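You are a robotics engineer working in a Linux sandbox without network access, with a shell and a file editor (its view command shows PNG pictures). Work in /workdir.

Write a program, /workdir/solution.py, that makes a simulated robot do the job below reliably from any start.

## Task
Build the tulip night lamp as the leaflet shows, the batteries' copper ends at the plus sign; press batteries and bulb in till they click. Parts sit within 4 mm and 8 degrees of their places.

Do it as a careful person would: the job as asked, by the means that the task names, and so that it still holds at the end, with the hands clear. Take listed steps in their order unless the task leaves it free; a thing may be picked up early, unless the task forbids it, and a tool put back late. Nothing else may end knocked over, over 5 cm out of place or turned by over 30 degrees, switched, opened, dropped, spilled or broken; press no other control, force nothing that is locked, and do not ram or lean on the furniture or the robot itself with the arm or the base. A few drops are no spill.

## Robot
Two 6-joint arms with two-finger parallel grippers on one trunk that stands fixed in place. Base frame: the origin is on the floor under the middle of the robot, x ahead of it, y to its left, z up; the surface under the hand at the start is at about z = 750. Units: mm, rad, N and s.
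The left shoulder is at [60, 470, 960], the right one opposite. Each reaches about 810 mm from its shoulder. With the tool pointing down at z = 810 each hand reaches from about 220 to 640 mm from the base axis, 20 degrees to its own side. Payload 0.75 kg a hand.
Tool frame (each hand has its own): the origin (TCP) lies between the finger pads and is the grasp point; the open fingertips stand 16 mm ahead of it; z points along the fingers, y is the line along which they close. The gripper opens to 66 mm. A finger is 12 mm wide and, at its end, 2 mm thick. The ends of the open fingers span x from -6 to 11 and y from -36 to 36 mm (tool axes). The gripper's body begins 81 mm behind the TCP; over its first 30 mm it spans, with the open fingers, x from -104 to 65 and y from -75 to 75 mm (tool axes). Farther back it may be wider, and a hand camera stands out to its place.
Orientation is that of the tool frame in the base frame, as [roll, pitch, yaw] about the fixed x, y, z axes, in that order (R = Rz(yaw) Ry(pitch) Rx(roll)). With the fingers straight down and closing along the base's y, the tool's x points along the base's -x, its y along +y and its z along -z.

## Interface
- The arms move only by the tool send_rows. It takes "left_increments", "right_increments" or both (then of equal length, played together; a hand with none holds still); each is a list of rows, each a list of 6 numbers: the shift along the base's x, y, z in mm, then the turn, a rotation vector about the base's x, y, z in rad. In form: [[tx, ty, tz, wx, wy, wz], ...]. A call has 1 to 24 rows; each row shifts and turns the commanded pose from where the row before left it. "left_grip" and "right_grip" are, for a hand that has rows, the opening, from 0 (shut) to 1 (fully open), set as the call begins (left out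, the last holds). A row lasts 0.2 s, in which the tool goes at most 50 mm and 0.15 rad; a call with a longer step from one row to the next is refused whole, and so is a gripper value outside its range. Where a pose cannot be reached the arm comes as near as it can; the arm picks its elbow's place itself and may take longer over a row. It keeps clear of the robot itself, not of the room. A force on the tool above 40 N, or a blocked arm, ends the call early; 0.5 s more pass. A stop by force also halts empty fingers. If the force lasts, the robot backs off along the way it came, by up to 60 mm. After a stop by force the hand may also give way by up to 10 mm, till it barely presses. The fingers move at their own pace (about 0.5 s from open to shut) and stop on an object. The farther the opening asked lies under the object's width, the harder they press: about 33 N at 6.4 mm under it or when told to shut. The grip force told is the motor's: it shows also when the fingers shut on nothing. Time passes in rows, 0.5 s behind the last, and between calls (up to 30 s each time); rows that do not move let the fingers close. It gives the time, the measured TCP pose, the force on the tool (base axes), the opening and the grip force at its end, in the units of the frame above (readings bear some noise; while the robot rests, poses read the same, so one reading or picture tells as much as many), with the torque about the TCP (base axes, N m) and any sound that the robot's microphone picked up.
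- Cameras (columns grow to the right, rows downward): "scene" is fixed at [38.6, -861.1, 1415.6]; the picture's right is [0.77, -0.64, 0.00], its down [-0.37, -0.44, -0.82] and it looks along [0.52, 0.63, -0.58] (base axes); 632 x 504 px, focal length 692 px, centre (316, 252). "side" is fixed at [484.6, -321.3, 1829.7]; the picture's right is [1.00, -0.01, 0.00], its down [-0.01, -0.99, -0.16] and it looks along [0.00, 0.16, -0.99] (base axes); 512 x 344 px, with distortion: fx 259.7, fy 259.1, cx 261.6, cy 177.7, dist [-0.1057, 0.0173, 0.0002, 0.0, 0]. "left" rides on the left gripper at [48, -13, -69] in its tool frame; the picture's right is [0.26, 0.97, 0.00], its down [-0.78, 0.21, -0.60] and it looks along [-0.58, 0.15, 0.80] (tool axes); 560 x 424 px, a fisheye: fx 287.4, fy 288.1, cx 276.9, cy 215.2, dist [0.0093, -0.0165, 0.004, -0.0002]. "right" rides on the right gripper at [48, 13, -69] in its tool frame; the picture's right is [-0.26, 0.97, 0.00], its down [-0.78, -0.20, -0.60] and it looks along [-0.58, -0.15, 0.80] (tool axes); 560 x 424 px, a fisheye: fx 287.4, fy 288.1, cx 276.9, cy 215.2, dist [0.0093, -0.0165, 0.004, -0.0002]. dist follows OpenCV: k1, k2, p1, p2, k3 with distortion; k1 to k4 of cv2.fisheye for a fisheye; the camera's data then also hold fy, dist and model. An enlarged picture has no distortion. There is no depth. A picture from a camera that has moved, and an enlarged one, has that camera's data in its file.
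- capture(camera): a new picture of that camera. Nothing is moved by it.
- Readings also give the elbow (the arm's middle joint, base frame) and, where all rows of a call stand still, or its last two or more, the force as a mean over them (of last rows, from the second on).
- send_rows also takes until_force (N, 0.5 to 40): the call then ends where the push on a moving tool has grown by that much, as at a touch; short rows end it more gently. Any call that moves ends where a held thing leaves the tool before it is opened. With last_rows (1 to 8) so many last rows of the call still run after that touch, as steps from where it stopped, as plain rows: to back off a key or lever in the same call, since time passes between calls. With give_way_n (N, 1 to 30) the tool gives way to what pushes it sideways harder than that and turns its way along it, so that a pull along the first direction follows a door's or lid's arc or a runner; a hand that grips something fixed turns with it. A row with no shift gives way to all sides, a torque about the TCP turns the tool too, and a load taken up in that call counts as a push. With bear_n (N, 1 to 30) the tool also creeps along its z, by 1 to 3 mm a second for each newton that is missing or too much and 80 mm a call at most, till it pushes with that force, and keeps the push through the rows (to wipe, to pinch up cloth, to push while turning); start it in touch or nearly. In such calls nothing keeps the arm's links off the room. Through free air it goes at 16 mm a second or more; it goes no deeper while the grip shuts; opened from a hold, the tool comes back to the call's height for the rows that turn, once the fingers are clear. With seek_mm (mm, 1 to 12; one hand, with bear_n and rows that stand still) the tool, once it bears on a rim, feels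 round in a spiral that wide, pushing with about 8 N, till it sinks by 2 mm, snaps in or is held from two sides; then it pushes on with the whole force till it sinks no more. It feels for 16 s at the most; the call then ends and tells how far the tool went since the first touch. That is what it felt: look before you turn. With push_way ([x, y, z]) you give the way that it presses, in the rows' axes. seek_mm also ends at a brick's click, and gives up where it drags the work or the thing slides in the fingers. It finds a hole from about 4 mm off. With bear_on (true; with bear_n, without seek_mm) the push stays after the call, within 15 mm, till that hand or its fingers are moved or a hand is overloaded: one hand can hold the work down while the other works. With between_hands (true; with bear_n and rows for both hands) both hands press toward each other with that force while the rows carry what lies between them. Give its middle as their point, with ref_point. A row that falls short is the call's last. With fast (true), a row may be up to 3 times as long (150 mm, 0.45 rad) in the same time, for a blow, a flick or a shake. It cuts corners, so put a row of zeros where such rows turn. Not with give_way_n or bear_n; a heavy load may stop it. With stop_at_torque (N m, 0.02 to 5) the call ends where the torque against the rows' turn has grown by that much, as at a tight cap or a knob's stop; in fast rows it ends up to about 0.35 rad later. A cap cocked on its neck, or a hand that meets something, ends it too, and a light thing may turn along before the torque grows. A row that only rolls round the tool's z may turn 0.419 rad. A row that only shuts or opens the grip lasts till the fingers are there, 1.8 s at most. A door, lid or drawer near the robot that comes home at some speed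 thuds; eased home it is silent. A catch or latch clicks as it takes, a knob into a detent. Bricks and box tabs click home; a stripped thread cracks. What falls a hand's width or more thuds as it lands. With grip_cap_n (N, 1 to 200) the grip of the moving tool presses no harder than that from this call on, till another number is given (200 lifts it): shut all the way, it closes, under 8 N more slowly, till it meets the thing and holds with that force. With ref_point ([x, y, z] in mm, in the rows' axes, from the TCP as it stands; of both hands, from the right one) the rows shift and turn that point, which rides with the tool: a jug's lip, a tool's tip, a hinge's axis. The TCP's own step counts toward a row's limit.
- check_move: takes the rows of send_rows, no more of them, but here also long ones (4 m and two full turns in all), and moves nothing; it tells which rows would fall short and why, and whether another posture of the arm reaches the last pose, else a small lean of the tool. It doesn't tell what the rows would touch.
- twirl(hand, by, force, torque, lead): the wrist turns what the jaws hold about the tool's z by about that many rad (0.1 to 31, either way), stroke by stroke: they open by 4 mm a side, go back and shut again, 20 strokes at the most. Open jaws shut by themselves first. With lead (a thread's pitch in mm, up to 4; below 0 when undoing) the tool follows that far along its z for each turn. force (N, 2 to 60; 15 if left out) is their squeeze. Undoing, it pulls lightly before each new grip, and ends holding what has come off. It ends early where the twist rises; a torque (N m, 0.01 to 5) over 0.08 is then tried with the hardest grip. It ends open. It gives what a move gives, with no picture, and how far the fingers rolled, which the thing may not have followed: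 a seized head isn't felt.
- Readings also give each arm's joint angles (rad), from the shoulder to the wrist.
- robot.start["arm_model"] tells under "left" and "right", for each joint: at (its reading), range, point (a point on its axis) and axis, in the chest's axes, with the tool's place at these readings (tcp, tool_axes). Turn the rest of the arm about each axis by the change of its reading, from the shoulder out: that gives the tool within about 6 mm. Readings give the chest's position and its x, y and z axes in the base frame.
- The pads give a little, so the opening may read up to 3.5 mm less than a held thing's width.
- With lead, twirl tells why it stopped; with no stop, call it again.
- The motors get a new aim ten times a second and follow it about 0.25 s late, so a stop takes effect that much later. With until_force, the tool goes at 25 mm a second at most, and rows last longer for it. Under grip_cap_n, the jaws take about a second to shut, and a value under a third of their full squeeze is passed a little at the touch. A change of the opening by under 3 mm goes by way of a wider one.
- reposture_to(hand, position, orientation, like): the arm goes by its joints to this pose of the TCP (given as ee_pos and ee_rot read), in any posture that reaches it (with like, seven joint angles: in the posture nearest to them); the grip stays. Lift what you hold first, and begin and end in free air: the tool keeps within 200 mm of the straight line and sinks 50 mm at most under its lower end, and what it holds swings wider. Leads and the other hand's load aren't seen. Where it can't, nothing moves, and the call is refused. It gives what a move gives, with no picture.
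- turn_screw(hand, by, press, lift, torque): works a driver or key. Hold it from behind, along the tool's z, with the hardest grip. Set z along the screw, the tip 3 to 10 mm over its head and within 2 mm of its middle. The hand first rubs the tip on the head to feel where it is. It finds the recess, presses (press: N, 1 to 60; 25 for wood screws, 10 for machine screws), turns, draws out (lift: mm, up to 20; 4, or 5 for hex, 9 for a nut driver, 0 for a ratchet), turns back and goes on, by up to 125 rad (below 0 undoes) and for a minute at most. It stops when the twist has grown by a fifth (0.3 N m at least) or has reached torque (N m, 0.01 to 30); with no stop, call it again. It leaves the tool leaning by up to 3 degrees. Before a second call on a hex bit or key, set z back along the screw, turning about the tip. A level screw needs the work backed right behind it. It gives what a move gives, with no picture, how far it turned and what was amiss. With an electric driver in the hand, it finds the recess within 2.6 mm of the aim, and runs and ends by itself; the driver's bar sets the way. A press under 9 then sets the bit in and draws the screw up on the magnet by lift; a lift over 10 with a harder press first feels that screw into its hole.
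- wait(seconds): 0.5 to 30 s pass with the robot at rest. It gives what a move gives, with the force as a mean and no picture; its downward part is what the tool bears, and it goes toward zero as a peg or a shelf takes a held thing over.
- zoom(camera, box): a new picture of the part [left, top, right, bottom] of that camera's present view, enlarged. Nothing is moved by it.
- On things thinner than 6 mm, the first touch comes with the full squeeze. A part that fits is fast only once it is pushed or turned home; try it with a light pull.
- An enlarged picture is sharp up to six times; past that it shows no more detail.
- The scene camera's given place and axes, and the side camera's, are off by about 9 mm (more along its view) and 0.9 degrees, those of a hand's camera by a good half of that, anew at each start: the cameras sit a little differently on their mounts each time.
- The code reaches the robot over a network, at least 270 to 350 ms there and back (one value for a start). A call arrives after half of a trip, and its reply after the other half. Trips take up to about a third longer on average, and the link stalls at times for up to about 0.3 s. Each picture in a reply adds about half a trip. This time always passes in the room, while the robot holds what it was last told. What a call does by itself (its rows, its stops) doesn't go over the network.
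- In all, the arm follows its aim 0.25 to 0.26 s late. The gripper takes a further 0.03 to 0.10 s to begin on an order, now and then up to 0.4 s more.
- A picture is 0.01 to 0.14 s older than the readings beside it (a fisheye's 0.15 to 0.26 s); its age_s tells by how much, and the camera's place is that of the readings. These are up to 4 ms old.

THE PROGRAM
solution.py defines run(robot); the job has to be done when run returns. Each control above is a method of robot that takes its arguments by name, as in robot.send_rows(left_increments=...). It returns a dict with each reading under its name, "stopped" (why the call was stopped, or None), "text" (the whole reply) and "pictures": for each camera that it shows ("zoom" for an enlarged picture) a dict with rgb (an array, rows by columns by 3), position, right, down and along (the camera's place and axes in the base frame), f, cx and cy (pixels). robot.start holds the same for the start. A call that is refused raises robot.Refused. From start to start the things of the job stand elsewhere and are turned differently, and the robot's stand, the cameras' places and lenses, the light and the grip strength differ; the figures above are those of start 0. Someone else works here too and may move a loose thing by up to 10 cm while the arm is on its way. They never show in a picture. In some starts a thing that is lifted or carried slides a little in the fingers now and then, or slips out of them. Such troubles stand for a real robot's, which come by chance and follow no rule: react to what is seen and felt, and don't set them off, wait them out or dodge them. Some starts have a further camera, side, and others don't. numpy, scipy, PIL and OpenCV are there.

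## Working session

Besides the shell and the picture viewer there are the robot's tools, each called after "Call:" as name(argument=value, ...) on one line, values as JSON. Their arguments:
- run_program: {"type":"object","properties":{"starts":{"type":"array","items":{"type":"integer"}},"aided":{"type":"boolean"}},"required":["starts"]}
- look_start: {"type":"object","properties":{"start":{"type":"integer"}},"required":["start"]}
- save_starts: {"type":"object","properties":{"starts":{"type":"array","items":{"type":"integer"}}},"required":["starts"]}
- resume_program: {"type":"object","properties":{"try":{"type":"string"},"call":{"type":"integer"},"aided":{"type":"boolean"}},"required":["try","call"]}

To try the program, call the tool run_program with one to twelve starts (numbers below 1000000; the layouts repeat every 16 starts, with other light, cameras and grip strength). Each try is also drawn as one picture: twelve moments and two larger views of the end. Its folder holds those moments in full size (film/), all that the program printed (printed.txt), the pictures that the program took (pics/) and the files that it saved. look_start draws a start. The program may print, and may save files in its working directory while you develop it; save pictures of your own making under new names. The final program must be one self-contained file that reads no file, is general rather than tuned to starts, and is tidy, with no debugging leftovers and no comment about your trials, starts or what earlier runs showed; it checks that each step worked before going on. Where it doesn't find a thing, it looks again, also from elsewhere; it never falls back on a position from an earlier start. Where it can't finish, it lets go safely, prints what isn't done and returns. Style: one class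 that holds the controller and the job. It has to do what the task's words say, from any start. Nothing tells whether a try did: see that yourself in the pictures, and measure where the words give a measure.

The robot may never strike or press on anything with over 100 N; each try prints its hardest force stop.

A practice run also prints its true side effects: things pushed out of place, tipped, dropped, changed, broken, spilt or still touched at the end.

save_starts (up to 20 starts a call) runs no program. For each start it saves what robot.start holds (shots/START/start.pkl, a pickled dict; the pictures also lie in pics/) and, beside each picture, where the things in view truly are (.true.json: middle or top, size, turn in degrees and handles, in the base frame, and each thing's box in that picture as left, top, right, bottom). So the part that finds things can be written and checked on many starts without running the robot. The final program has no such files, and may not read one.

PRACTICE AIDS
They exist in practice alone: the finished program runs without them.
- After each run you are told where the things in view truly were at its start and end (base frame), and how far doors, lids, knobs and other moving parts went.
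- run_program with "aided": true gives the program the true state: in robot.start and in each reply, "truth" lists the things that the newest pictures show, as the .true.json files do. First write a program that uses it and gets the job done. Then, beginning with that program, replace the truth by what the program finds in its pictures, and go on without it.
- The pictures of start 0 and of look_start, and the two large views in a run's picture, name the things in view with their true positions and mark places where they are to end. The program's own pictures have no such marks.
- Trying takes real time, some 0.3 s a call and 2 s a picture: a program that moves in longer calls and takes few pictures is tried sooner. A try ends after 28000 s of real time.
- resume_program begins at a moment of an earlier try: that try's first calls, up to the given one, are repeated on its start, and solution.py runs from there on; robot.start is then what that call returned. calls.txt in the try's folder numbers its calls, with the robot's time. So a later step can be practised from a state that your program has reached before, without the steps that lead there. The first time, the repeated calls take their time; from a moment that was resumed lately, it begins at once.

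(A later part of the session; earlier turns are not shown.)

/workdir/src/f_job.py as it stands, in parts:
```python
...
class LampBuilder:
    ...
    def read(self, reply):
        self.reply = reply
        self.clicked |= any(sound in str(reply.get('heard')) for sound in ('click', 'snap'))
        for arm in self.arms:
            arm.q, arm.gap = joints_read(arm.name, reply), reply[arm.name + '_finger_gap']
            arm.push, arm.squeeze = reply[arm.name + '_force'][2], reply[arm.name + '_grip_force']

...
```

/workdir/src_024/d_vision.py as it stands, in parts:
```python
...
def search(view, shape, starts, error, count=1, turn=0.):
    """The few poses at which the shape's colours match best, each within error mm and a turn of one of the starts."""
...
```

Call:
run_program(starts=[64,65,66,67,69,70,72,73,74,75,77,78], aided=true)

```text
start 64: the program ran to its end; ended at 1332 s after 599 calls; force stops 0; side effects: none; picture: runs/025_start64/film.png
truly, at the start (base frame, mm): wooden lamp foot middle [574.0, -199.0, 771.0], turned -176.0 degrees; green moss deck middle [432.0, -387.0, 770.0], turned -43.0 degrees; pink chenille tulip middle [469.0, 109.0, 810.0], turned -85.0 degrees; pink chenille tulip middle [476.0, 35.0, 810.0], turned -85.0 degrees; pink chenille tulip middle [483.0, -40.0, 810.0], turned -85.0 degrees; clear dome middle [485.0, -574.0, 842.0], turned -80.0 degrees; pink bow ring middle [578.0, -63.0, 757.0], turned 49.0 degrees; teal battery middle [376.0, 168.0, 757.0], turned 165.0 degrees; teal battery middle [416.0, -210.0, 757.0], turned 27.0 degrees; plug-in bulb middle [341.0, -239.0, 757.0], turned 136.0 degrees; tulip board middle [434.0, 30.0, 764.0], turned -85.0 degrees; dome board middle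 [476.0, -487.0, 754.0], turned -91.0 degrees; green floral tape roll middle [610.0, 295.0, 756.0], turned -90.0 degrees
truly, at the end (base frame, mm): wooden lamp foot middle [574.0, -198.0, 771.0], turned -176.0 degrees; green moss deck middle [575.0, -198.0, 792.0], turned -56.0 degrees; pink chenille tulip middle [588.0, -190.0, 839.0], turned -134.0 degrees; pink chenille tulip middle [572.0, -220.0, 839.0], turned -86.0 degrees; pink chenille tulip middle [557.0, -194.0, 839.0], turned -167.0 degrees; clear dome middle [575.0, -202.0, 875.0], turned -60.0 degrees; pink bow ring middle [573.0, -186.0, 954.0], turned -177.0 degrees; teal battery middle [573.0, -177.0, 769.0], turned -177.0 degrees; teal battery middle [576.0, -219.0, 769.0], turned -178.0 degrees; plug-in bulb middle [575.0, -198.0, 814.0], turned 75.0 degrees; dome board middle [476.0, -487.0, 754.0], turned -91.0 degrees; spare glue stick middle [575.0, 420.0, 753.0], turned -86.0 degrees
truly, parts that move: glue gun trigger turns from 0 (shut) to 22 (open) degrees: -0 at the start, -0 to -0 on the way, -0 at the end; glue gun switch turns from -12 (shut) to 12 (open) degrees: 12 at the start, 12 to 12 on the way, 12 at the end
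Stopped: dev abort. Not in the lamp: ring.

start 65: the program ran to its end; ended at 1359 s after 603 calls; force stops 0; side effects: none; picture: runs/025_start65/film.png
truly, at the start (base frame, mm): wooden lamp foot middle [492.0, -62.0, 771.0], turned 180.0 degrees; green moss deck middle [331.0, -147.0, 770.0], turned -23.0 degrees; pink chenille tulip middle [378.0, 215.0, 810.0], turned -90.0 degrees; pink chenille tulip middle [378.0, 140.0, 810.0], turned -90.0 degrees; pink chenille tulip middle [378.0, 65.0, 810.0], turned -90.0 degrees; clear dome middle [395.0, -330.0, 842.0], turned 0.0 degrees; pink bow ring middle [330.0, -39.0, 757.0], turned -3.0 degrees; teal battery middle [255.0, 229.0, 765.0], turned -150.0 degrees; teal battery middle [228.0, 53.0, 757.0], turned 73.0 degrees; plug-in bulb middle [392.0, 315.0, 757.0], turned -56.0 degrees; tulip board middle [335.0, 140.0, 764.0], turned -90.0 degrees; dome board middle [314.0, -268.0, 754.0], turned -89.0 degrees; green floral tape roll middle [510.0, 395.0, 756.0], turned -90.0 degrees; night lamp leaflet middle [710.0, 15.0, 926.0], turned -90.0 degrees
truly, at the end (base frame, mm): wooden lamp foot middle [491.0, -62.0, 771.0], turned 180.0 degrees; green moss deck middle [491.0, -61.0, 792.0], turned -60.0 degrees; pink chenille tulip middle [504.0, -49.0, 839.0], turned -173.0 degrees; pink chenille tulip middle [469.0, -54.0, 839.0], turned -132.0 degrees; pink chenille tulip middle [488.0, -80.0, 839.0], turned -47.0 degrees; clear dome middle [490.0, -61.0, 869.0], turned 43.0 degrees; pink bow ring middle [491.0, -55.0, 949.0], turned 177.0 degrees; teal battery middle [491.0, -41.0, 769.0], turned 180.0 degrees; teal battery middle [491.0, -83.0, 770.0], turned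 179.0 degrees; plug-in bulb middle [491.0, -61.0, 814.0], turned 60.0 degrees; dome board middle [314.0, -268.0, 754.0], turned -89.0 degrees; spare glue stick middle [475.0, 520.0, 753.0], turned -86.0 degrees; green floral tape roll middle [510.0, 395.0, 756.0], turned -90.0 degrees; pliers middle [548.0, 498.0, 758.0], turned -80.0 degrees; tulip board middle [335.0, 140.0, 764.0], turned -90.0 degrees; tan rubber band middle [601.0, -501.0, 751.0]
Stopped: the ring is out of reach. Not in the lamp: ring.

start 66: the program ran to its end; ended at 1460 s after 659 calls; force stops 0; side effects: none; picture: runs/025_start66/film.png
truly, at the start (base frame, mm): wooden lamp foot middle [489.0, -175.0, 771.0], turned -88.0 degrees; green moss deck middle [461.0, -371.0, 770.0], turned -113.0 degrees; pink chenille tulip middle [462.0, 117.0, 810.0], turned -87.0 degrees; pink chenille tulip middle [466.0, 42.0, 810.0], turned -87.0 degrees; pink chenille tulip middle [469.0, -33.0, 810.0], turned -87.0 degrees; clear dome middle [452.0, -523.0, 842.0], turned 63.0 degrees; pink bow ring middle [356.0, -162.0, 757.0], turned 1.0 degrees; teal battery middle [411.0, 173.0, 762.0], turned -102.0 degrees; teal battery middle [412.0, 242.0, 757.0], turned -13.0 degrees; plug-in bulb middle [589.0, -319.0, 757.0], turned 134.0 degrees; tulip board middle [423.0, 40.0, 764.0], turned -87.0 degrees; green floral tape roll middle [610.0, 295.0, 756.0], turned -90.0 degrees; dome board middle [451.0, -432.0, 754.0], turned -97.0 degrees
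truly, at the end (base frame, mm): wooden lamp foot middle [463.0, -158.0, 771.0], turned -87.0 degrees; green moss deck middle [463.0, -158.0, 792.0], turned -87.0 degrees; pink chenille tulip middle [485.0, -152.0, 839.0], turned -145.0 degrees; pink chenille tulip middle [455.0, -137.0, 839.0], turned -133.0 degrees; pink chenille tulip middle [455.0, -172.0, 839.0], turned -88.0 degrees; clear dome middle [464.0, -160.0, 869.0], turned 118.0 degrees; pink bow ring middle [460.0, -160.0, 935.0], turned -91.0 degrees; teal battery middle [485.0, -157.0, 769.0], turned -87.0 degrees; teal battery middle [443.0, -160.0, 769.0], turned -87.0 degrees; plug-in bulb middle [463.0, -158.0, 814.0], turned 100.0 degrees; dome board middle [451.0, -432.0, 754.0], turned -97.0 degrees; spare glue stick middle [575.0, 420.0, 753.0], turned -86.0 degrees
truly, parts that move: glue gun trigger turns from 0 (shut) to 22 (open) degrees: -0 at the start, -0 to -0 on the way, -0 at the end

start 67: the program ran to its end; ended at 1212 s after 567 calls; force stops 0; side effects: none; picture: runs/025_start67/film.png
truly, at the start (base frame, mm): wooden lamp foot middle [314.0, -198.0, 771.0], turned 130.0 degrees; green moss deck middle [379.0, -483.0, 770.0], turned -87.0 degrees; pink chenille tulip middle [365.0, 118.0, 810.0], turned -94.0 degrees; pink chenille tulip middle [360.0, 43.0, 810.0], turned -94.0 degrees; pink chenille tulip middle [355.0, -32.0, 810.0], turned -94.0 degrees; clear dome middle [539.0, -327.0, 834.0], turned -15.0 degrees; pink bow ring middle [504.0, -23.0, 757.0], turned 175.0 degrees; teal battery middle [444.0, -209.0, 757.0], turned 63.0 degrees; teal battery middle [390.0, 197.0, 757.0], turned 118.0 degrees; plug-in bulb middle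 [297.0, 10.0, 765.0], turned -7.0 degrees; tulip board middle [317.0, 46.0, 764.0], turned -94.0 degrees; green floral tape roll middle [510.0, 295.0, 756.0], turned -90.0 degrees; night lamp leaflet middle [710.0, -85.0, 926.0], turned -90.0 degrees; spare glue stick middle [475.0, 420.0, 753.0], turned -86.0 degrees; pliers middle [548.0, 398.0, 758.0], turned -80.0 degrees; dome board middle [374.0, -490.0, 754.0], turned -99.0 degrees
truly, at the end (base frame, mm): wooden lamp foot middle [314.0, -198.0, 771.0], turned 131.0 degrees; green moss deck middle [314.0, -197.0, 792.0], turned 10.0 degrees; pink chenille tulip middle [307.0, -175.0, 839.0], turned -141.0 degrees; pink chenille tulip middle [332.0, -200.0, 839.0], turned -82.0 degrees; pink chenille tulip middle [303.0, -207.0, 839.0], turned -121.0 degrees; clear dome middle [313.0, -198.0, 869.0], turned 18.0 degrees; pink bow ring middle [317.0, -195.0, 935.0], turned 134.0 degrees; teal battery middle [298.0, -212.0, 770.0], turned 130.0 degrees; teal battery middle [330.0, -185.0, 769.0], turned 130.0 degrees; plug-in bulb middle [314.0, -197.0, 814.0], turned 28.0 degrees; dome board middle [374.0, -490.0, 754.0], turned -99.0 degrees; spare glue stick middle [475.0, 420.0, 753.0], turned -86.0 degrees; pliers middle [548.0, 398.0, 758.0], turned -80.0 degrees; green floral tape roll middle [510.0, 295.0, 756.0], turned -90.0 degrees

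start 69: the program ran to its end; ended at 1222 s after 576 calls; force stops 0; side effects: none; picture: runs/025_start69/film.png
truly, at the start (base frame, mm): wooden lamp foot middle [482.0, -217.0, 771.0], turned 79.0 degrees; green moss deck middle [416.0, -392.0, 770.0], turned 18.0 degrees; pink chenille tulip middle [343.0, 150.0, 810.0], turned -83.0 degrees; pink chenille tulip middle [353.0, 76.0, 810.0], turned -83.0 degrees; pink chenille tulip middle [363.0, 1.0, 810.0], turned -83.0 degrees; clear dome middle [460.0, -567.0, 841.0], turned -18.0 degrees; pink bow ring middle [286.0, -292.0, 757.0], turned -31.0 degrees; teal battery middle [251.0, -169.0, 757.0], turned -81.0 degrees; teal battery middle [412.0, 69.0, 762.0], turned 10.0 degrees; plug-in bulb middle [276.0, 160.0, 765.0], turned 87.0 degrees; tulip board middle [311.0, 70.0, 764.0], turned -83.0 degrees; dome board middle [357.0, -475.0, 754.0], turned -88.0 degrees; night lamp leaflet middle [721.0, -102.0, 926.0], turned -89.0 degrees
truly, at the end (base frame, mm): wooden lamp foot middle [482.0, -217.0, 771.0], turned 79.0 degrees; green moss deck middle [483.0, -216.0, 792.0], turned 79.0 degrees; pink chenille tulip middle [494.0, -197.0, 839.0], turned -86.0 degrees; pink chenille tulip middle [486.0, -235.0, 839.0], turned -94.0 degrees; pink chenille tulip middle [467.0, -212.0, 839.0], turned -158.0 degrees; clear dome middle [483.0, -217.0, 869.0], turned 24.0 degrees; pink bow ring middle [487.0, -218.0, 935.0], turned 80.0 degrees; teal battery middle [462.0, -213.0, 769.0], turned 80.0 degrees; teal battery middle [503.0, -221.0, 770.0], turned 80.0 degrees; plug-in bulb middle [483.0, -216.0, 814.0], turned 41.0 degrees; dome board middle [357.0, -475.0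, 754.0], turned -88.0 degrees; spare glue stick middle [475.0, 420.0, 753.0], turned -86.0 degrees; pliers middle [548.0, 398.0, 758.0], turned -80.0 degrees; green floral tape roll middle [510.0, 295.0, 756.0], turned -90.0 degrees
truly, parts that move: glue gun trigger turns from 0 (shut) to 22 (open) degrees: -0 at the start, -0 to -0 on the way, -0 at the end

start 70: the program ran to its end; ended at 1733 s after 789 calls; force stops 0; side effects: none; picture: runs/025_start70/film.png
truly, at the start (base frame, mm): wooden lamp foot middle [566.0, -191.0, 771.0], turned -90.0 degrees; green moss deck middle [591.0, -358.0, 767.0], turned -29.0 degrees; pink chenille tulip middle [440.0, 96.0, 810.0], turned -86.0 degrees; pink chenille tulip middle [446.0, 22.0, 810.0], turned -86.0 degrees; pink chenille tulip middle [451.0, -53.0, 810.0], turned -86.0 degrees; clear dome middle [397.0, -516.0, 842.0], turned -95.0 degrees; pink bow ring middle [417.0, -152.0, 757.0], turned 142.0 degrees; teal battery middle [582.0, -17.0, 757.0], turned -71.0 degrees; teal battery middle [423.0, 227.0, 757.0], turned -47.0 degrees; plug-in bulb middle [399.0, 13.0, 765.0], turned -12.0 degrees; tulip board middle [403.0, 19.0, 764.0], turned -86.0 degrees; dome board middle [465.0, -449.0, 754.0], turned -89.0 degrees; green floral tape roll middle [610.0, 295.0, 756.0], turned -90.0 degrees
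truly, at the end (base frame, mm): wooden lamp foot middle [563.0, -191.0, 771.0], turned -90.0 degrees; green moss deck middle [564.0, -190.0, 792.0], turned 31.0 degrees; pink chenille tulip middle [579.0, -190.0, 839.0], turned -135.0 degrees; pink chenille tulip middle [552.0, -169.0, 839.0], turned -143.0 degrees; pink chenille tulip middle [552.0, -204.0, 839.0], turned -79.0 degrees; clear dome middle [563.0, -191.0, 869.0], turned -72.0 degrees; pink bow ring middle [559.0, -191.0, 935.0], turned 88.0 degrees; teal battery middle [584.0, -191.0, 769.0], turned -90.0 degrees; teal battery middle [542.0, -191.0, 769.0], turned -90.0 degrees; plug-in bulb middle [564.0, -190.0, 814.0], turned 159.0 degrees; dome board middle [465.0, -449.0, 754.0], turned -89.0 degrees; spare glue stick middle [575.0, 420.0, 753.0], turned -86.0 degrees
truly, parts that move: glue gun switch turns from -12 (shut) to 12 (open) degrees: 12 at the start, 12 to 12 on the way, 12 at the end

start 72: the program ran to its end; ended at 1323 s after 603 calls; force stops 0; side effects: none; picture: runs/025_start72/film.png
truly, at the start (base frame, mm): wooden lamp foot middle [512.0, -204.0, 771.0], turned 125.0 degrees; green moss deck middle [416.0, -406.0, 770.0], turned 44.0 degrees; pink chenille tulip middle [478.0, 115.0, 810.0], turned -90.0 degrees; pink chenille tulip middle [478.0, 40.0, 810.0], turned -90.0 degrees; pink chenille tulip middle [478.0, -35.0, 810.0], turned -90.0 degrees; clear dome middle [528.0, -593.0, 842.0], turned -162.0 degrees; pink bow ring middle [357.0, 113.0, 765.0], turned 124.0 degrees; teal battery middle [455.0, 173.0, 757.0], turned 180.0 degrees; teal battery middle [372.0, -189.0, 757.0], turned 108.0 degrees; plug-in bulb middle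 [543.0, -28.0, 757.0], turned 106.0 degrees; tulip board middle [435.0, 40.0, 764.0], turned -90.0 degrees; dome board middle [448.0, -488.0, 754.0], turned -92.0 degrees; green floral tape roll middle [610.0, 295.0, 756.0], turned -90.0 degrees; night lamp leaflet middle [750.0, -97.0, 926.0], turned -88.0 degrees
truly, at the end (base frame, mm): wooden lamp foot middle [512.0, -202.0, 771.0], turned 125.0 degrees; green moss deck middle [513.0, -201.0, 792.0], turned 5.0 degrees; pink chenille tulip middle [533.0, -206.0, 839.0], turned -163.0 degrees; pink chenille tulip middle [508.0, -179.0, 839.0], turned -160.0 degrees; pink chenille tulip middle [497.0, -208.0, 839.0], turned -102.0 degrees; clear dome middle [514.0, -201.0, 869.0], turned -119.0 degrees; pink bow ring middle [517.0, -199.0, 935.0], turned 128.0 degrees; teal battery middle [529.0, -190.0, 770.0], turned 126.0 degrees; teal battery middle [495.0, -214.0, 769.0], turned 125.0 degrees; plug-in bulb middle [513.0, -201.0, 814.0], turned 179.0 degrees; dome board middle [448.0, -488.0, 754.0], turned -92.0 degrees; spare glue stick middle [575.0, 420.0, 753.0], turned -86.0 degrees
truly, parts that move: glue gun trigger turns from 0 (shut) to 22 (open) degrees: -0 at the start, -0 to -0 on the way, -0 at the end

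start 73: the program ran to its end; ended at 1280 s after 569 calls; force stops 0; side effects: none; picture: runs/025_start73/film.png
truly, at the start (base frame, mm): wooden lamp foot middle [295.0, -169.0, 771.0], turned -87.0 degrees; green moss deck middle [452.0, -253.0, 769.0], turned 168.0 degrees; pink chenille tulip middle [370.0, 171.0, 810.0], turned -91.0 degrees; pink chenille tulip middle [369.0, 96.0, 810.0], turned -91.0 degrees; pink chenille tulip middle [368.0, 21.0, 810.0], turned -91.0 degrees; clear dome middle [383.0, -495.0, 842.0], turned -122.0 degrees; pink bow ring middle [421.0, -58.0, 757.0], turned 166.0 degrees; teal battery middle [266.0, 207.0, 765.0], turned 31.0 degrees; teal battery middle [254.0, -50.0, 757.0], turned 38.0 degrees; plug-in bulb middle [467.0, 1.0, 757.0], turned 75.0 degrees; tulip board middle [326.0, 96.0, 764.0], turned -91.0 degrees; dome board middle [354.0, -409.0, 754.0], turned -89.0 degrees; night lamp leaflet middle [698.0, -47.0, 926.0], turned -92.0 degrees
truly, at the end (base frame, mm): wooden lamp foot middle [295.0, -167.0, 771.0], turned -87.0 degrees; green moss deck middle [296.0, -166.0, 792.0], turned 153.0 degrees; pink chenille tulip middle [319.0, -168.0, 839.0], turned 137.0 degrees; pink chenille tulip middle [283.0, -153.0, 839.0], turned -124.0 degrees; pink chenille tulip middle [290.0, -182.0, 839.0], turned -81.0 degrees; clear dome middle [296.0, -167.0, 869.0], turned -64.0 degrees; pink bow ring middle [292.0, -167.0, 935.0], turned -91.0 degrees; teal battery middle [274.0, -168.0, 769.0], turned -87.0 degrees; teal battery middle [316.0, -166.0, 770.0], turned -88.0 degrees; plug-in bulb middle [296.0, -166.0, 814.0], turned -165.0 degrees; dome board middle [353.0,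 -409.0, 754.0], turned -89.0 degrees; spare glue stick middle [475.0, 470.0, 753.0], turned -86.0 degrees; green floral tape roll middle [510.0, 345.0, 756.0], turned -90.0 degrees; pliers middle [548.0, 448.0, 758.0], turned -80.0 degrees
truly, parts that move: glue gun trigger turns from 0 (shut) to 22 (open) degrees: -0 at the start, -0 to -0 on the way, -0 at the end

start 74: the program ran to its end; ended at 1546 s after 738 calls; force stops 0; side effects: none; picture: runs/025_start74/film.png
truly, at the start (base frame, mm): wooden lamp foot middle [585.0, -230.0, 771.0], turned -99.0 degrees; green moss deck middle [410.0, -416.0, 770.0], turned 80.0 degrees; pink chenille tulip middle [478.0, 65.0, 810.0], turned -90.0 degrees; pink chenille tulip middle [478.0, -10.0, 810.0], turned -90.0 degrees; pink chenille tulip middle [478.0, -85.0, 810.0], turned -90.0 degrees; clear dome middle [582.0, -571.0, 840.0], turned 101.0 degrees; pink bow ring middle [374.0, 137.0, 757.0], turned 67.0 degrees; teal battery middle [557.0, 21.0, 757.0], turned -94.0 degrees; teal battery middle [389.0, -199.0, 757.0], turned 72.0 degrees; plug-in bulb middle [433.0, -252.0, 757.0], turned 0.0 degrees; tulip board middle [435.0, -10.0, 764.0], turned -90.0 degrees; green floral tape roll middle [610.0, 245.0, 756.0], turned -90.0 degrees; dome board middle [472.0, -499.0, 754.0], turned -87.0 degrees; spare glue stick middle [575.0, 370.0, 753.0], turned -86.0 degrees
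truly, at the end (base frame, mm): wooden lamp foot middle [585.0, -231.0, 771.0], turned -99.0 degrees; green moss deck middle [586.0, -230.0, 792.0], turned 140.0 degrees; pink chenille tulip middle [604.0, -229.0, 839.0], turned -154.0 degrees; pink chenille tulip middle [582.0, -208.0, 839.0], turned -150.0 degrees; pink chenille tulip middle [568.0, -245.0, 839.0], turned -111.0 degrees; clear dome middle [585.0, -230.0, 869.0], turned 140.0 degrees; pink bow ring middle [580.0, -230.0, 935.0], turned -103.0 degrees; teal battery middle [564.0, -227.0, 769.0], turned -100.0 degrees; teal battery middle [606.0, -234.0, 770.0], turned -99.0 degrees; plug-in bulb middle [586.0, -230.0, 814.0], turned -177.0 degrees; dome board middle [472.0, -499.0, 754.0], turned -87.0 degrees

start 75: the program ran to its end; ended at 108 s after 53 calls; force stops 0; side effects: none; picture: runs/025_start75/film.png
truly, at the start (base frame, mm): wooden lamp foot middle [332.0, -251.0, 771.0], turned -3.0 degrees; green moss deck middle [321.0, -408.0, 770.0], turned 105.0 degrees; pink chenille tulip middle [377.0, 48.0, 810.0], turned -88.0 degrees; pink chenille tulip middle [379.0, -27.0, 810.0], turned -88.0 degrees; pink chenille tulip middle [382.0, -102.0, 810.0], turned -88.0 degrees; clear dome middle [425.0, -650.0, 842.0], turned -88.0 degrees; pink bow ring middle [452.0, -308.0, 757.0], turned -95.0 degrees; teal battery middle [513.0, -89.0, 757.0], turned 59.0 degrees; teal battery middle [464.0, -219.0, 757.0], turned -159.0 degrees; plug-in bulb middle [480.0, -156.0, 757.0], turned 36.0 degrees; tulip board middle [337.0, -28.0, 764.0], turned -88.0 degrees; dome board middle [374.0, -544.0, 754.0], turned -98.0 degrees; green floral tape roll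 middle [510.0, 245.0, 756.0], turned -90.0 degrees; night lamp leaflet middle [686.0, -160.0, 926.0], turned -87.0 degrees; pink pipe cleaner flower middle [608.0, 80.0, 769.0], turned -84.0 degrees; spare glue stick middle [475.0, 370.0, 753.0], turned -86.0 degrees
truly, at the end (base frame, mm): wooden lamp foot middle [332.0, -251.0, 771.0], turned -3.0 degrees; green moss deck middle [321.0, -408.0, 770.0], turned 105.0 degrees; pink chenille tulip middle [377.0, 48.0, 810.0], turned -88.0 degrees; pink chenille tulip middle [379.0, -27.0, 810.0], turned -88.0 degrees; pink chenille tulip middle [382.0, -102.0, 810.0], turned -88.0 degrees; clear dome middle [425.0, -650.0, 842.0], turned -88.0 degrees; pink bow ring middle [452.0, -308.0, 757.0], turned -95.0 degrees; teal battery middle [513.0, -89.0, 757.0], turned 59.0 degrees; teal battery middle [464.0, -219.0, 757.0], turned -159.0 degrees; plug-in bulb middle [480.0, -156.0, 757.0], turned 36.0 degrees; dome board middle [374.0, -544.0, 754.0], turned -98.0 degrees; green floral tape roll middle [510.0, 245.0, 756.0], turned -90.0 degrees; pliers middle [548.0, 348.0, 758.0], turned -80.0 degrees; spare glue stick middle [475.0, 370.0, 753.0], turned -86.0 degrees; yellow pipe cleaner flower middle [604.0, 181.0, 769.0], turned -86.0 degrees; desk lamp middle [714.0, 325.0, 978.0], turned -62.0 degrees
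Stopped: the board was not found. Not in the lamp: tulip, deck, dome, battery, bulb, ring.

start 77: the program ran to its end; ended at 1562 s after 732 calls; force stops 0; side effects: none; picture: runs/025_start77/film.png
truly, at the start (base frame, mm): wooden lamp foot middle [438.0, -123.0, 771.0], turned -96.0 degrees; green moss deck middle [330.0, -308.0, 770.0], turned 140.0 degrees; pink chenille tulip middle [342.0, 237.0, 810.0], turned -87.0 degrees; pink chenille tulip middle [346.0, 162.0, 810.0], turned -87.0 degrees; pink chenille tulip middle [350.0, 87.0, 810.0], turned -87.0 degrees; clear dome middle [514.0, -314.0, 839.0], turned 177.0 degrees; pink bow ring middle [254.0, -22.0, 757.0], turned 13.0 degrees; teal battery middle [356.0, -15.0, 757.0], turned -37.0 degrees; teal battery middle [286.0, 211.0, 765.0], turned -163.0 degrees; plug-in bulb middle [397.0, 122.0, 761.0], turned -49.0 degrees; tulip board middle [303.0, 160.0, 764.0], turned -87.0 degrees; dome board middle [386.0, -399.0, 754.0], turned -93.0 degrees; night lamp leaflet middle [732.0, 8.0, 926.0], turned -87.0 degrees; green floral tape roll middle [510.0, 395.0, 756.0], turned -90.0 degrees
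truly, at the end (base frame, mm): wooden lamp foot middle [438.0, -121.0, 771.0], turned -96.0 degrees; green moss deck middle [439.0, -120.0, 792.0], turned 144.0 degrees; pink chenille tulip middle [464.0, -123.0, 839.0], turned -18.0 degrees; pink chenille tulip middle [436.0, -102.0, 839.0], turned -135.0 degrees; pink chenille tulip middle [430.0, -140.0, 839.0], turned -92.0 degrees; clear dome middle [439.0, -121.0, 874.0], turned -143.0 degrees; pink bow ring middle [424.0, -123.0, 955.0], turned 97.0 degrees; teal battery middle [459.0, -123.0, 770.0], turned -96.0 degrees; teal battery middle [418.0, -119.0, 770.0], turned -96.0 degrees; plug-in bulb middle [439.0, -120.0, 814.0], turned 61.0 degrees; dome board middle [386.0, -399.0, 754.0], turned -93.0 degrees; spare glue stick middle [475.0, 520.0, 753.0], turned -86.0 degrees; green floral tape roll middle [510.0, 395.0, 756.0], turned -90.0 degrees; pliers middle [548.0, 498.0, 758.0], turned -80.0 degrees; tulip board middle [303.0, 160.0, 764.0], turned -87.0 degrees
Stopped: dev abort. Not in the lamp: ring.

start 78: the program ran to its end; ended at 1372 s after 618 calls; force stops 0; side effects: none; picture: runs/025_start78/film.png
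truly, at the start (base frame, mm): wooden lamp foot middle [484.0, -58.0, 771.0], turned -87.0 degrees; green moss deck middle [416.0, -295.0, 770.0], turned 176.0 degrees; pink chenille tulip middle [414.0, 262.0, 810.0], turned -98.0 degrees; pink chenille tulip middle [404.0, 188.0, 810.0], turned -98.0 degrees; pink chenille tulip middle [393.0, 114.0, 810.0], turned -98.0 degrees; clear dome middle [391.0, -428.0, 842.0], turned 88.0 degrees; pink bow ring middle [554.0, 61.0, 757.0], turned -84.0 degrees; teal battery middle [393.0, 323.0, 762.0], turned 56.0 degrees; teal battery middle [323.0, -123.0, 757.0], turned -134.0 degrees; plug-in bulb middle [373.0, -193.0, 765.0], turned 55.0 degrees; tulip board middle [362.0, 194.0, 764.0], turned -98.0 degrees; dome board middle [436.0, -328.0, 754.0], turned -99.0 degrees
truly, at the end (base frame, mm): wooden lamp foot middle [485.0, -56.0, 771.0], turned -87.0 degrees; green moss deck middle [485.0, -55.0, 792.0], turned 153.0 degrees; pink chenille tulip middle [509.0, -55.0, 839.0], turned -155.0 degrees; pink chenille tulip middle [477.0, -42.0, 839.0], turned -153.0 degrees; pink chenille tulip middle [473.0, -77.0, 839.0], turned -88.0 degrees; clear dome middle [485.0, -55.0, 869.0], turned 142.0 degrees; pink bow ring middle [481.0, -54.0, 935.0], turned -103.0 degrees; teal battery middle [464.0, -57.0, 769.0], turned -87.0 degrees; teal battery middle [506.0, -55.0, 770.0], turned -87.0 degrees; plug-in bulb middle [485.0, -55.0, 814.0], turned 170.0 degrees; dome board middle [436.0, -328.0, 754.0], turned -98.0 degrees; tulip board middle [362.0, 194.0, 764.0], turned -98.0 degrees; green floral tape roll middle [560.0, 445.0, 756.0], turned -90.0 degrees; spare glue stick middle [525.0, 570.0,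 753.0], turned -86.0 degrees
truly, parts that move: glue gun trigger turns from 0 (shut) to 22 (open) degrees: -0 at the start, -0 to -0 on the way, -0 at the end; glue gun switch turns from -12 (shut) to 12 (open) degrees: 12 at the start, 12 to 12 on the way, 12 at the end
Stopped: dev abort. Not in the lamp: ring.
```

```bash
cd /workdir && cat > r2.py <<'E'
import glob,re,sys
for f in sorted(glob.glob('runs/%s*/log.txt'%sys.argv[1])):
    o=[]; last=None
    for l in open(f).read().split('\n'):
        if '=== install' in l: o.append('\n   '+l.split()[-1][:4]+'@'+l[1:l.index(' ')]+':' if l.split()[-1]=='ring' and len(sys.argv)>2 else l.split()[-1][:4].upper()+'@'+l[1:l.index(' ')])
        elif '#### ' in l: o.append('#'+l.split('#### ')[1].replace('variant ','')[:4])
        elif ' plan ' in l: o.append('|%s%s/%s%s'%(re.search(r'\] (right|left) cost',l)[1][0],re.search(r'lean (\S+)',l)[1],re.search(r'cost (\S+)',l)[1].split('.')[0],'' if 'final' in l else '*'))
        elif ' mv ' in l: last=l
        elif 'picked' in l: o.append('P-' if 'False' in l else 'P'+('(%s,%s)'%tuple(last.split()[-2:]) if len(sys.argv)>2 and 23<float(last.split()[-2])<35 else ''))
        elif 'seated' in l:
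            a,b=map(float,l.split()[4:6])
            if a>3 or b>5: o.append('s%.0f/%.0f'%(a,b))
        elif 'placed False' in l: o.append('X')
        elif '] lost' in l: o.append('LOST')
        elif 'left the tool' in l: o.append('!')
        elif 'passed its limit' in l: o.append('F!')
        elif 'thud' in l: o.append('thud')
        elif 'square up' in l: o.append('SQ')
        elif 'fit slid' in l: o.append('slid')
        elif '] checked' in l:
            w=l.split()
            if w[3]!='True' or float(w[4])>2.5 or float(w[5])>4: o.append('chk(%s %.0f %.0f)'%(w[3][0],float(w[4]),float(w[5])))
        elif l.startswith(('Exception','Runtime','Value','Index','Type')): o.append(l[:30])
    print(f.split('/')[1][9:],' '.join(o))
E
python3 r2.py 025 r; grep -h "#### done" runs/025*/log.txt | cut -c1-220
```

```text
64 BATT@85 |l-75/5* P- |l75/5* P s5/1 |r-75/1 P- |r75/2 P- |r-75/3 P BATT@194 |r75/1 P DECK@234 |r12/0 P BULB@262 |r55/0 P TULI@296 |r40/4 P TULI@338 |r40/0 P TULI@379 |r33/0 P chk(N 1 0) ! P(32.3,g1.1) s4/4 DOME@456 |r32/0 P 
   ring@502: |r15/4 ! P(32.7,g1.7) LOST X |r30/4 ! LOST P- Exception: dev abort
65 BATT@69 |l90/5* P |r-75/1 P BATT@136 |l90/9* P |r-75/1 P DECK@207 |r12/0 P BULB@236 |l75/4 P TULI@270 |l48/4 P TULI@312 |r40/1 P TULI@353 |r33/1 P DOME@396 |r32/0 P slid 
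   ring@436: |r-0/7* P(24.8,g1.9) |r30/3 P(24.5,g1.4) #done #turn 
   ring@500: |r30/3 SQ #A |r30/3* ! P(25.1,g1.6) s3/1 
   ring@556: |r30/2 ! P(25.2,g1.2) slid LOST s4/1 X |r-0/inf RuntimeError: the ring is out 
66 BATT@86 |l90/4* P s3/8 |r-75/2 slid P BATT@147 |l90/4* P slid s4/4 |r-75/1 P DECK@208 |r12/0 P BULB@234 |r90/3 P TULI@264 |r48/4 P chk(T 2 4) TULI@309 |r33/0 P TULI@354 |r25/0 P DOME@438 |r22/0 ! LOST P- |r12/0 P 
   ring@488: |r-15/4 ! P(32.5,g0.7) #done #turn 
   ring@527: |r-0/0 SQ ! #A |r-15/1* ! P(24.9,g2.0) 
   ring@580: |r-15/1 ! P(25.0,g1.3) #B |r-15/1* LOST P- 
   ring@633: |r-0/0 ! ! LOST P-
67 BATT@65 |l-90/9* P s3/1 |r-75/4 P BATT@130 |r90/0 P chk(T 3 1) DECK@162 |r-0/0 P BULB@190 |l90/8* P |l65/3 P TULI@259 |r40/1 P TULI@307 |r25/0 P TULI@346 |r15/0 P DOME@388 |r22/0 P 
   ring@424: |r30/2 P(24.5,g1.8) s4/2 #done #turn 
   ring@460: |r-0/0 SQ ! #A |r15/0* ! P(25.0,g1.8) 
   ring@506: |r15/0 ! P(24.9,g1.2) s5/3 #B |r15/0* LOST P- 
   ring@561:
69 BATT@73 |l-90/5* slid P |r-75/1 P BATT@143 |r-90/0 P DECK@173 |r12/0 P BULB@202 |l90/8* P |r90/3 P TULI@267 |r40/1 P TULI@309 |r25/0 P TULI@353 |r15/1 P DOME@392 |r22/0 P 
   ring@431: |r-0/0 P(24.9,g2.3) s4/3 #done #turn 
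   ring@469: |r-0/0 SQ #A |r-0/0* ! P(25.2,g1.0) 
   ring@518: |r-0/0 ! P(24.9,g1.4) #B |r-0/0* ! LOST P- 
   ring@570:
70 BATT@87 |l120/8* P s5/1 |r-90/0 P BATT@154 |r-45/16* P s3/1 |r-90/1 P DECK@210 |r12/0 P BULB@239 |r-75/7* P |r55/0 P TULI@302 |r40/0 P TULI@345 |r25/0 P TULI@390 |r25/0 P DOME@430 |r32/0 P 
   ring@470: |r-15/1 P(24.3,g2.2) #done #turn 
   ring@509: |r15/1 SQ |r30/2 ! LOST P- #A |r15/1* ! P(25.1,g0.9) s3/1 
   ring@583: |r15/1 ! P(25.3,g1.0) LOST s12/1 X thud |r-15/6* ! slid P(25.0,g0.6) slid |r30/4 ! P(25.1,g1.3) s7/5 ! s11/5 ! slid LOST X thud |r-15/1 ! P(24.8,g1.4) chk(T 5 3) #B |r15/0* P- 
   ring@782:
72 BATT@87 |l-75/19* P |r-60/4 P slid BATT@158 |r90/0 P DECK@188 |r12/0 P BULB@215 |r110/29* P- |r110/29* P slid |r65/1 P TULI@287 |r48/6 P chk(N 0 0) TULI@336 |r33/0 P s4/2 TULI@376 |r25/0 P s3/1 chk(N 0 0) DOME@417 |r22/0 P 
   ring@460: |r30/3 ! ! P(24.8,g1.9) #done #turn 
   ring@492: |r15/0 SQ ! #A |r15/0* ! P(25.0,g1.1) 
   ring@545: |r15/1 ! P(24.8,g1.1) #B |r15/0* LOST P- 
   ring@597:
73 BATT@72 |l-90/6* P s6/1 |r-75/1 P BATT@137 |r75/2 P DECK@172 |r12/0 P BULB@199 |r90/4 P TULI@236 |l48/3 P chk(T 1 4) TULI@287 |r33/0 P- |r40/0 P chk(N 1 0) TULI@349 |r15/0 P DOME@393 |r22/0 P 
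   ring@430: |r-0/0 ! ! P(24.4,g1.9) #done #turn 
   ring@462: |r-0/0 SQ ! #A |r-0/0* ! P(24.9,g1.7) LOST s4/1 X 
   ring@514: |r-0/0 ! P(25.0,g1.2) chk(T 3 3) #B |r-0/0* ! ! LOST P- 
   ring@563:
74 BATT@74 |l-135/24* P s4/1 |r90/9 P BATT@157 |r90/1 P DECK@189 |r12/0 P ! LOST X |r12/0 P BULB@234 |r55/0 slid P TULI@264 |r40/0 P chk(N 0 0) TULI@309 |r33/0 P slid chk(N 0 0) TULI@362 |r25/0 P DOME@403 |r32/0 P 
   ring@447: |l15/8* P(24.7,g2.2) s3/2 |r15/2 ! P(24.5,g2.0) slid s15/25 ! LOST X |r30/5 ! P(32.7,g1.7) slid #done #turn 
   ring@618: |r30/2 SQ ! ! #A |r15/1* ! P(25.2,g0.9) 
   ring@672: |r15/2 ! P(25.2,g0.9) #B |r30/2* ! ! ! LOST P- 
   ring@730:
75 RuntimeError: the board was no
77 BATT@75 |l-90/4* P |r-90/0 P BATT@140 |r-90/0 P DECK@169 |r-0/0 P BULB@197 |l65/2 P TULI@229 |l57/6 P TULI@272 |r40/2 P TULI@320 |r25/0 P chk(N 0 0) DOME@361 |r22/0 P 
   ring@403: |r15/0 P(24.5,g1.8) s15/10 s25/1 s4/1 #done #turn 
   ring@466: |r15/0 SQ |r-0/2 P(24.7,g1.4) ! LOST X thud |r30/3 P(24.4,g2.3) s18/6 slid s26/1 slid s16/18 ! LOST s11/1 thud X |r-0/0 P(24.1,g1.5) ! slid s18/15 ! LOST X Exception: dev abort
78 BATT@67 |l90/5* P s5/0 |r-75/1 P BATT@129 |r-75/1 P chk(T 3 2) DECK@158 |r12/0 P BULB@187 |r55/0 P TULI@218 |l40/3 P TULI@265 |l40/1 P TULI@306 |r40/0 P slid DOME@350 |r32/0 P 
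   ring@396: |l30/12* ! P(32.9,g1.6) slid |r30/2 ! ! LOST P- |r30/4 P(24.7,g1.8) s4/2 #done #turn 
   ring@481: |r30/2 P- |r30/3 SQ |r-30/4 SQ Exception: dev abort
[500 1118s] #### done [('wooden la', [491.0, -62.0, 771.0], 180.0, 0), ('clear dom', [489.0, -62.0, 869.0], 42.0, 0), ('pink bow ', [489.0, -57.0, 935.0], -179.0, 0)]
[527 1177s] #### done [('wooden la', [463.0, -158.0, 771.0], -87.0, 0), ('clear dom', [462.0, -160.0, 869.0], 113.0, 0), ('pink bow ', [458.0, -160.0, 935.0], -87.0, 0)]
[460 973s] #### done [('wooden la', [314.0, -198.0, 771.0], 131.0, 0), ('clear dom', [315.0, -198.0, 869.0], 9.0, 0), ('pink bow ', [318.0, -195.0, 935.0], 131.0, 0)]
[469 1007s] #### done [('wooden la', [482.0, -217.0, 771.0], 79.0, 0), ('clear dom', [483.0, -217.0, 869.0], 24.0, 0), ('pink bow ', [487.0, -217.0, 935.0], 82.0, 0)]
[509 1118s] #### done [('wooden la', [563.0, -191.0, 771.0], -90.0, 0), ('clear dom', [563.0, -190.0, 869.0], -77.0, 0), ('pink bow ', [558.0, -190.0, 935.0], -88.0, 0)]
[492 1086s] #### done [('wooden la', [512.0, -202.0, 771.0], 125.0, 0), ('clear dom', [514.0, -201.0, 869.0], -119.0, 0), ('pink bow ', [517.0, -199.0, 935.0], 127.0, 0)]
[462 1045s] #### done [('wooden la', [295.0, -167.0, 771.0], -87.0, 0), ('clear dom', [296.0, -168.0, 869.0], -69.0, 0), ('pink bow ', [291.0, -167.0, 935.0], -87.0, 0)]
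[618 1292s] #### done [('wooden la', [585.0, -231.0, 771.0], -99.0, 0), ('clear dom', [585.0, -231.0, 869.0], 136.0, 0), ('pink bow ', [581.0, -230.0, 935.0], -99.0, 0)]
[466 1029s] #### done [('wooden la', [438.0, -121.0, 771.0], -96.0, 0), ('clear dom', [439.0, -122.0, 874.0], -150.0, 6), ('pink bow ', [431.0, -116.0, 940.0], -97.0, 6)]
[481 1050s] #### done [('wooden la', [485.0, -56.0, 771.0], -87.0, 0), ('clear dom', [486.0, -54.0, 869.0], 141.0, 0), ('pink bow ', [481.0, -54.0, 935.0], -86.0, 0)]
```

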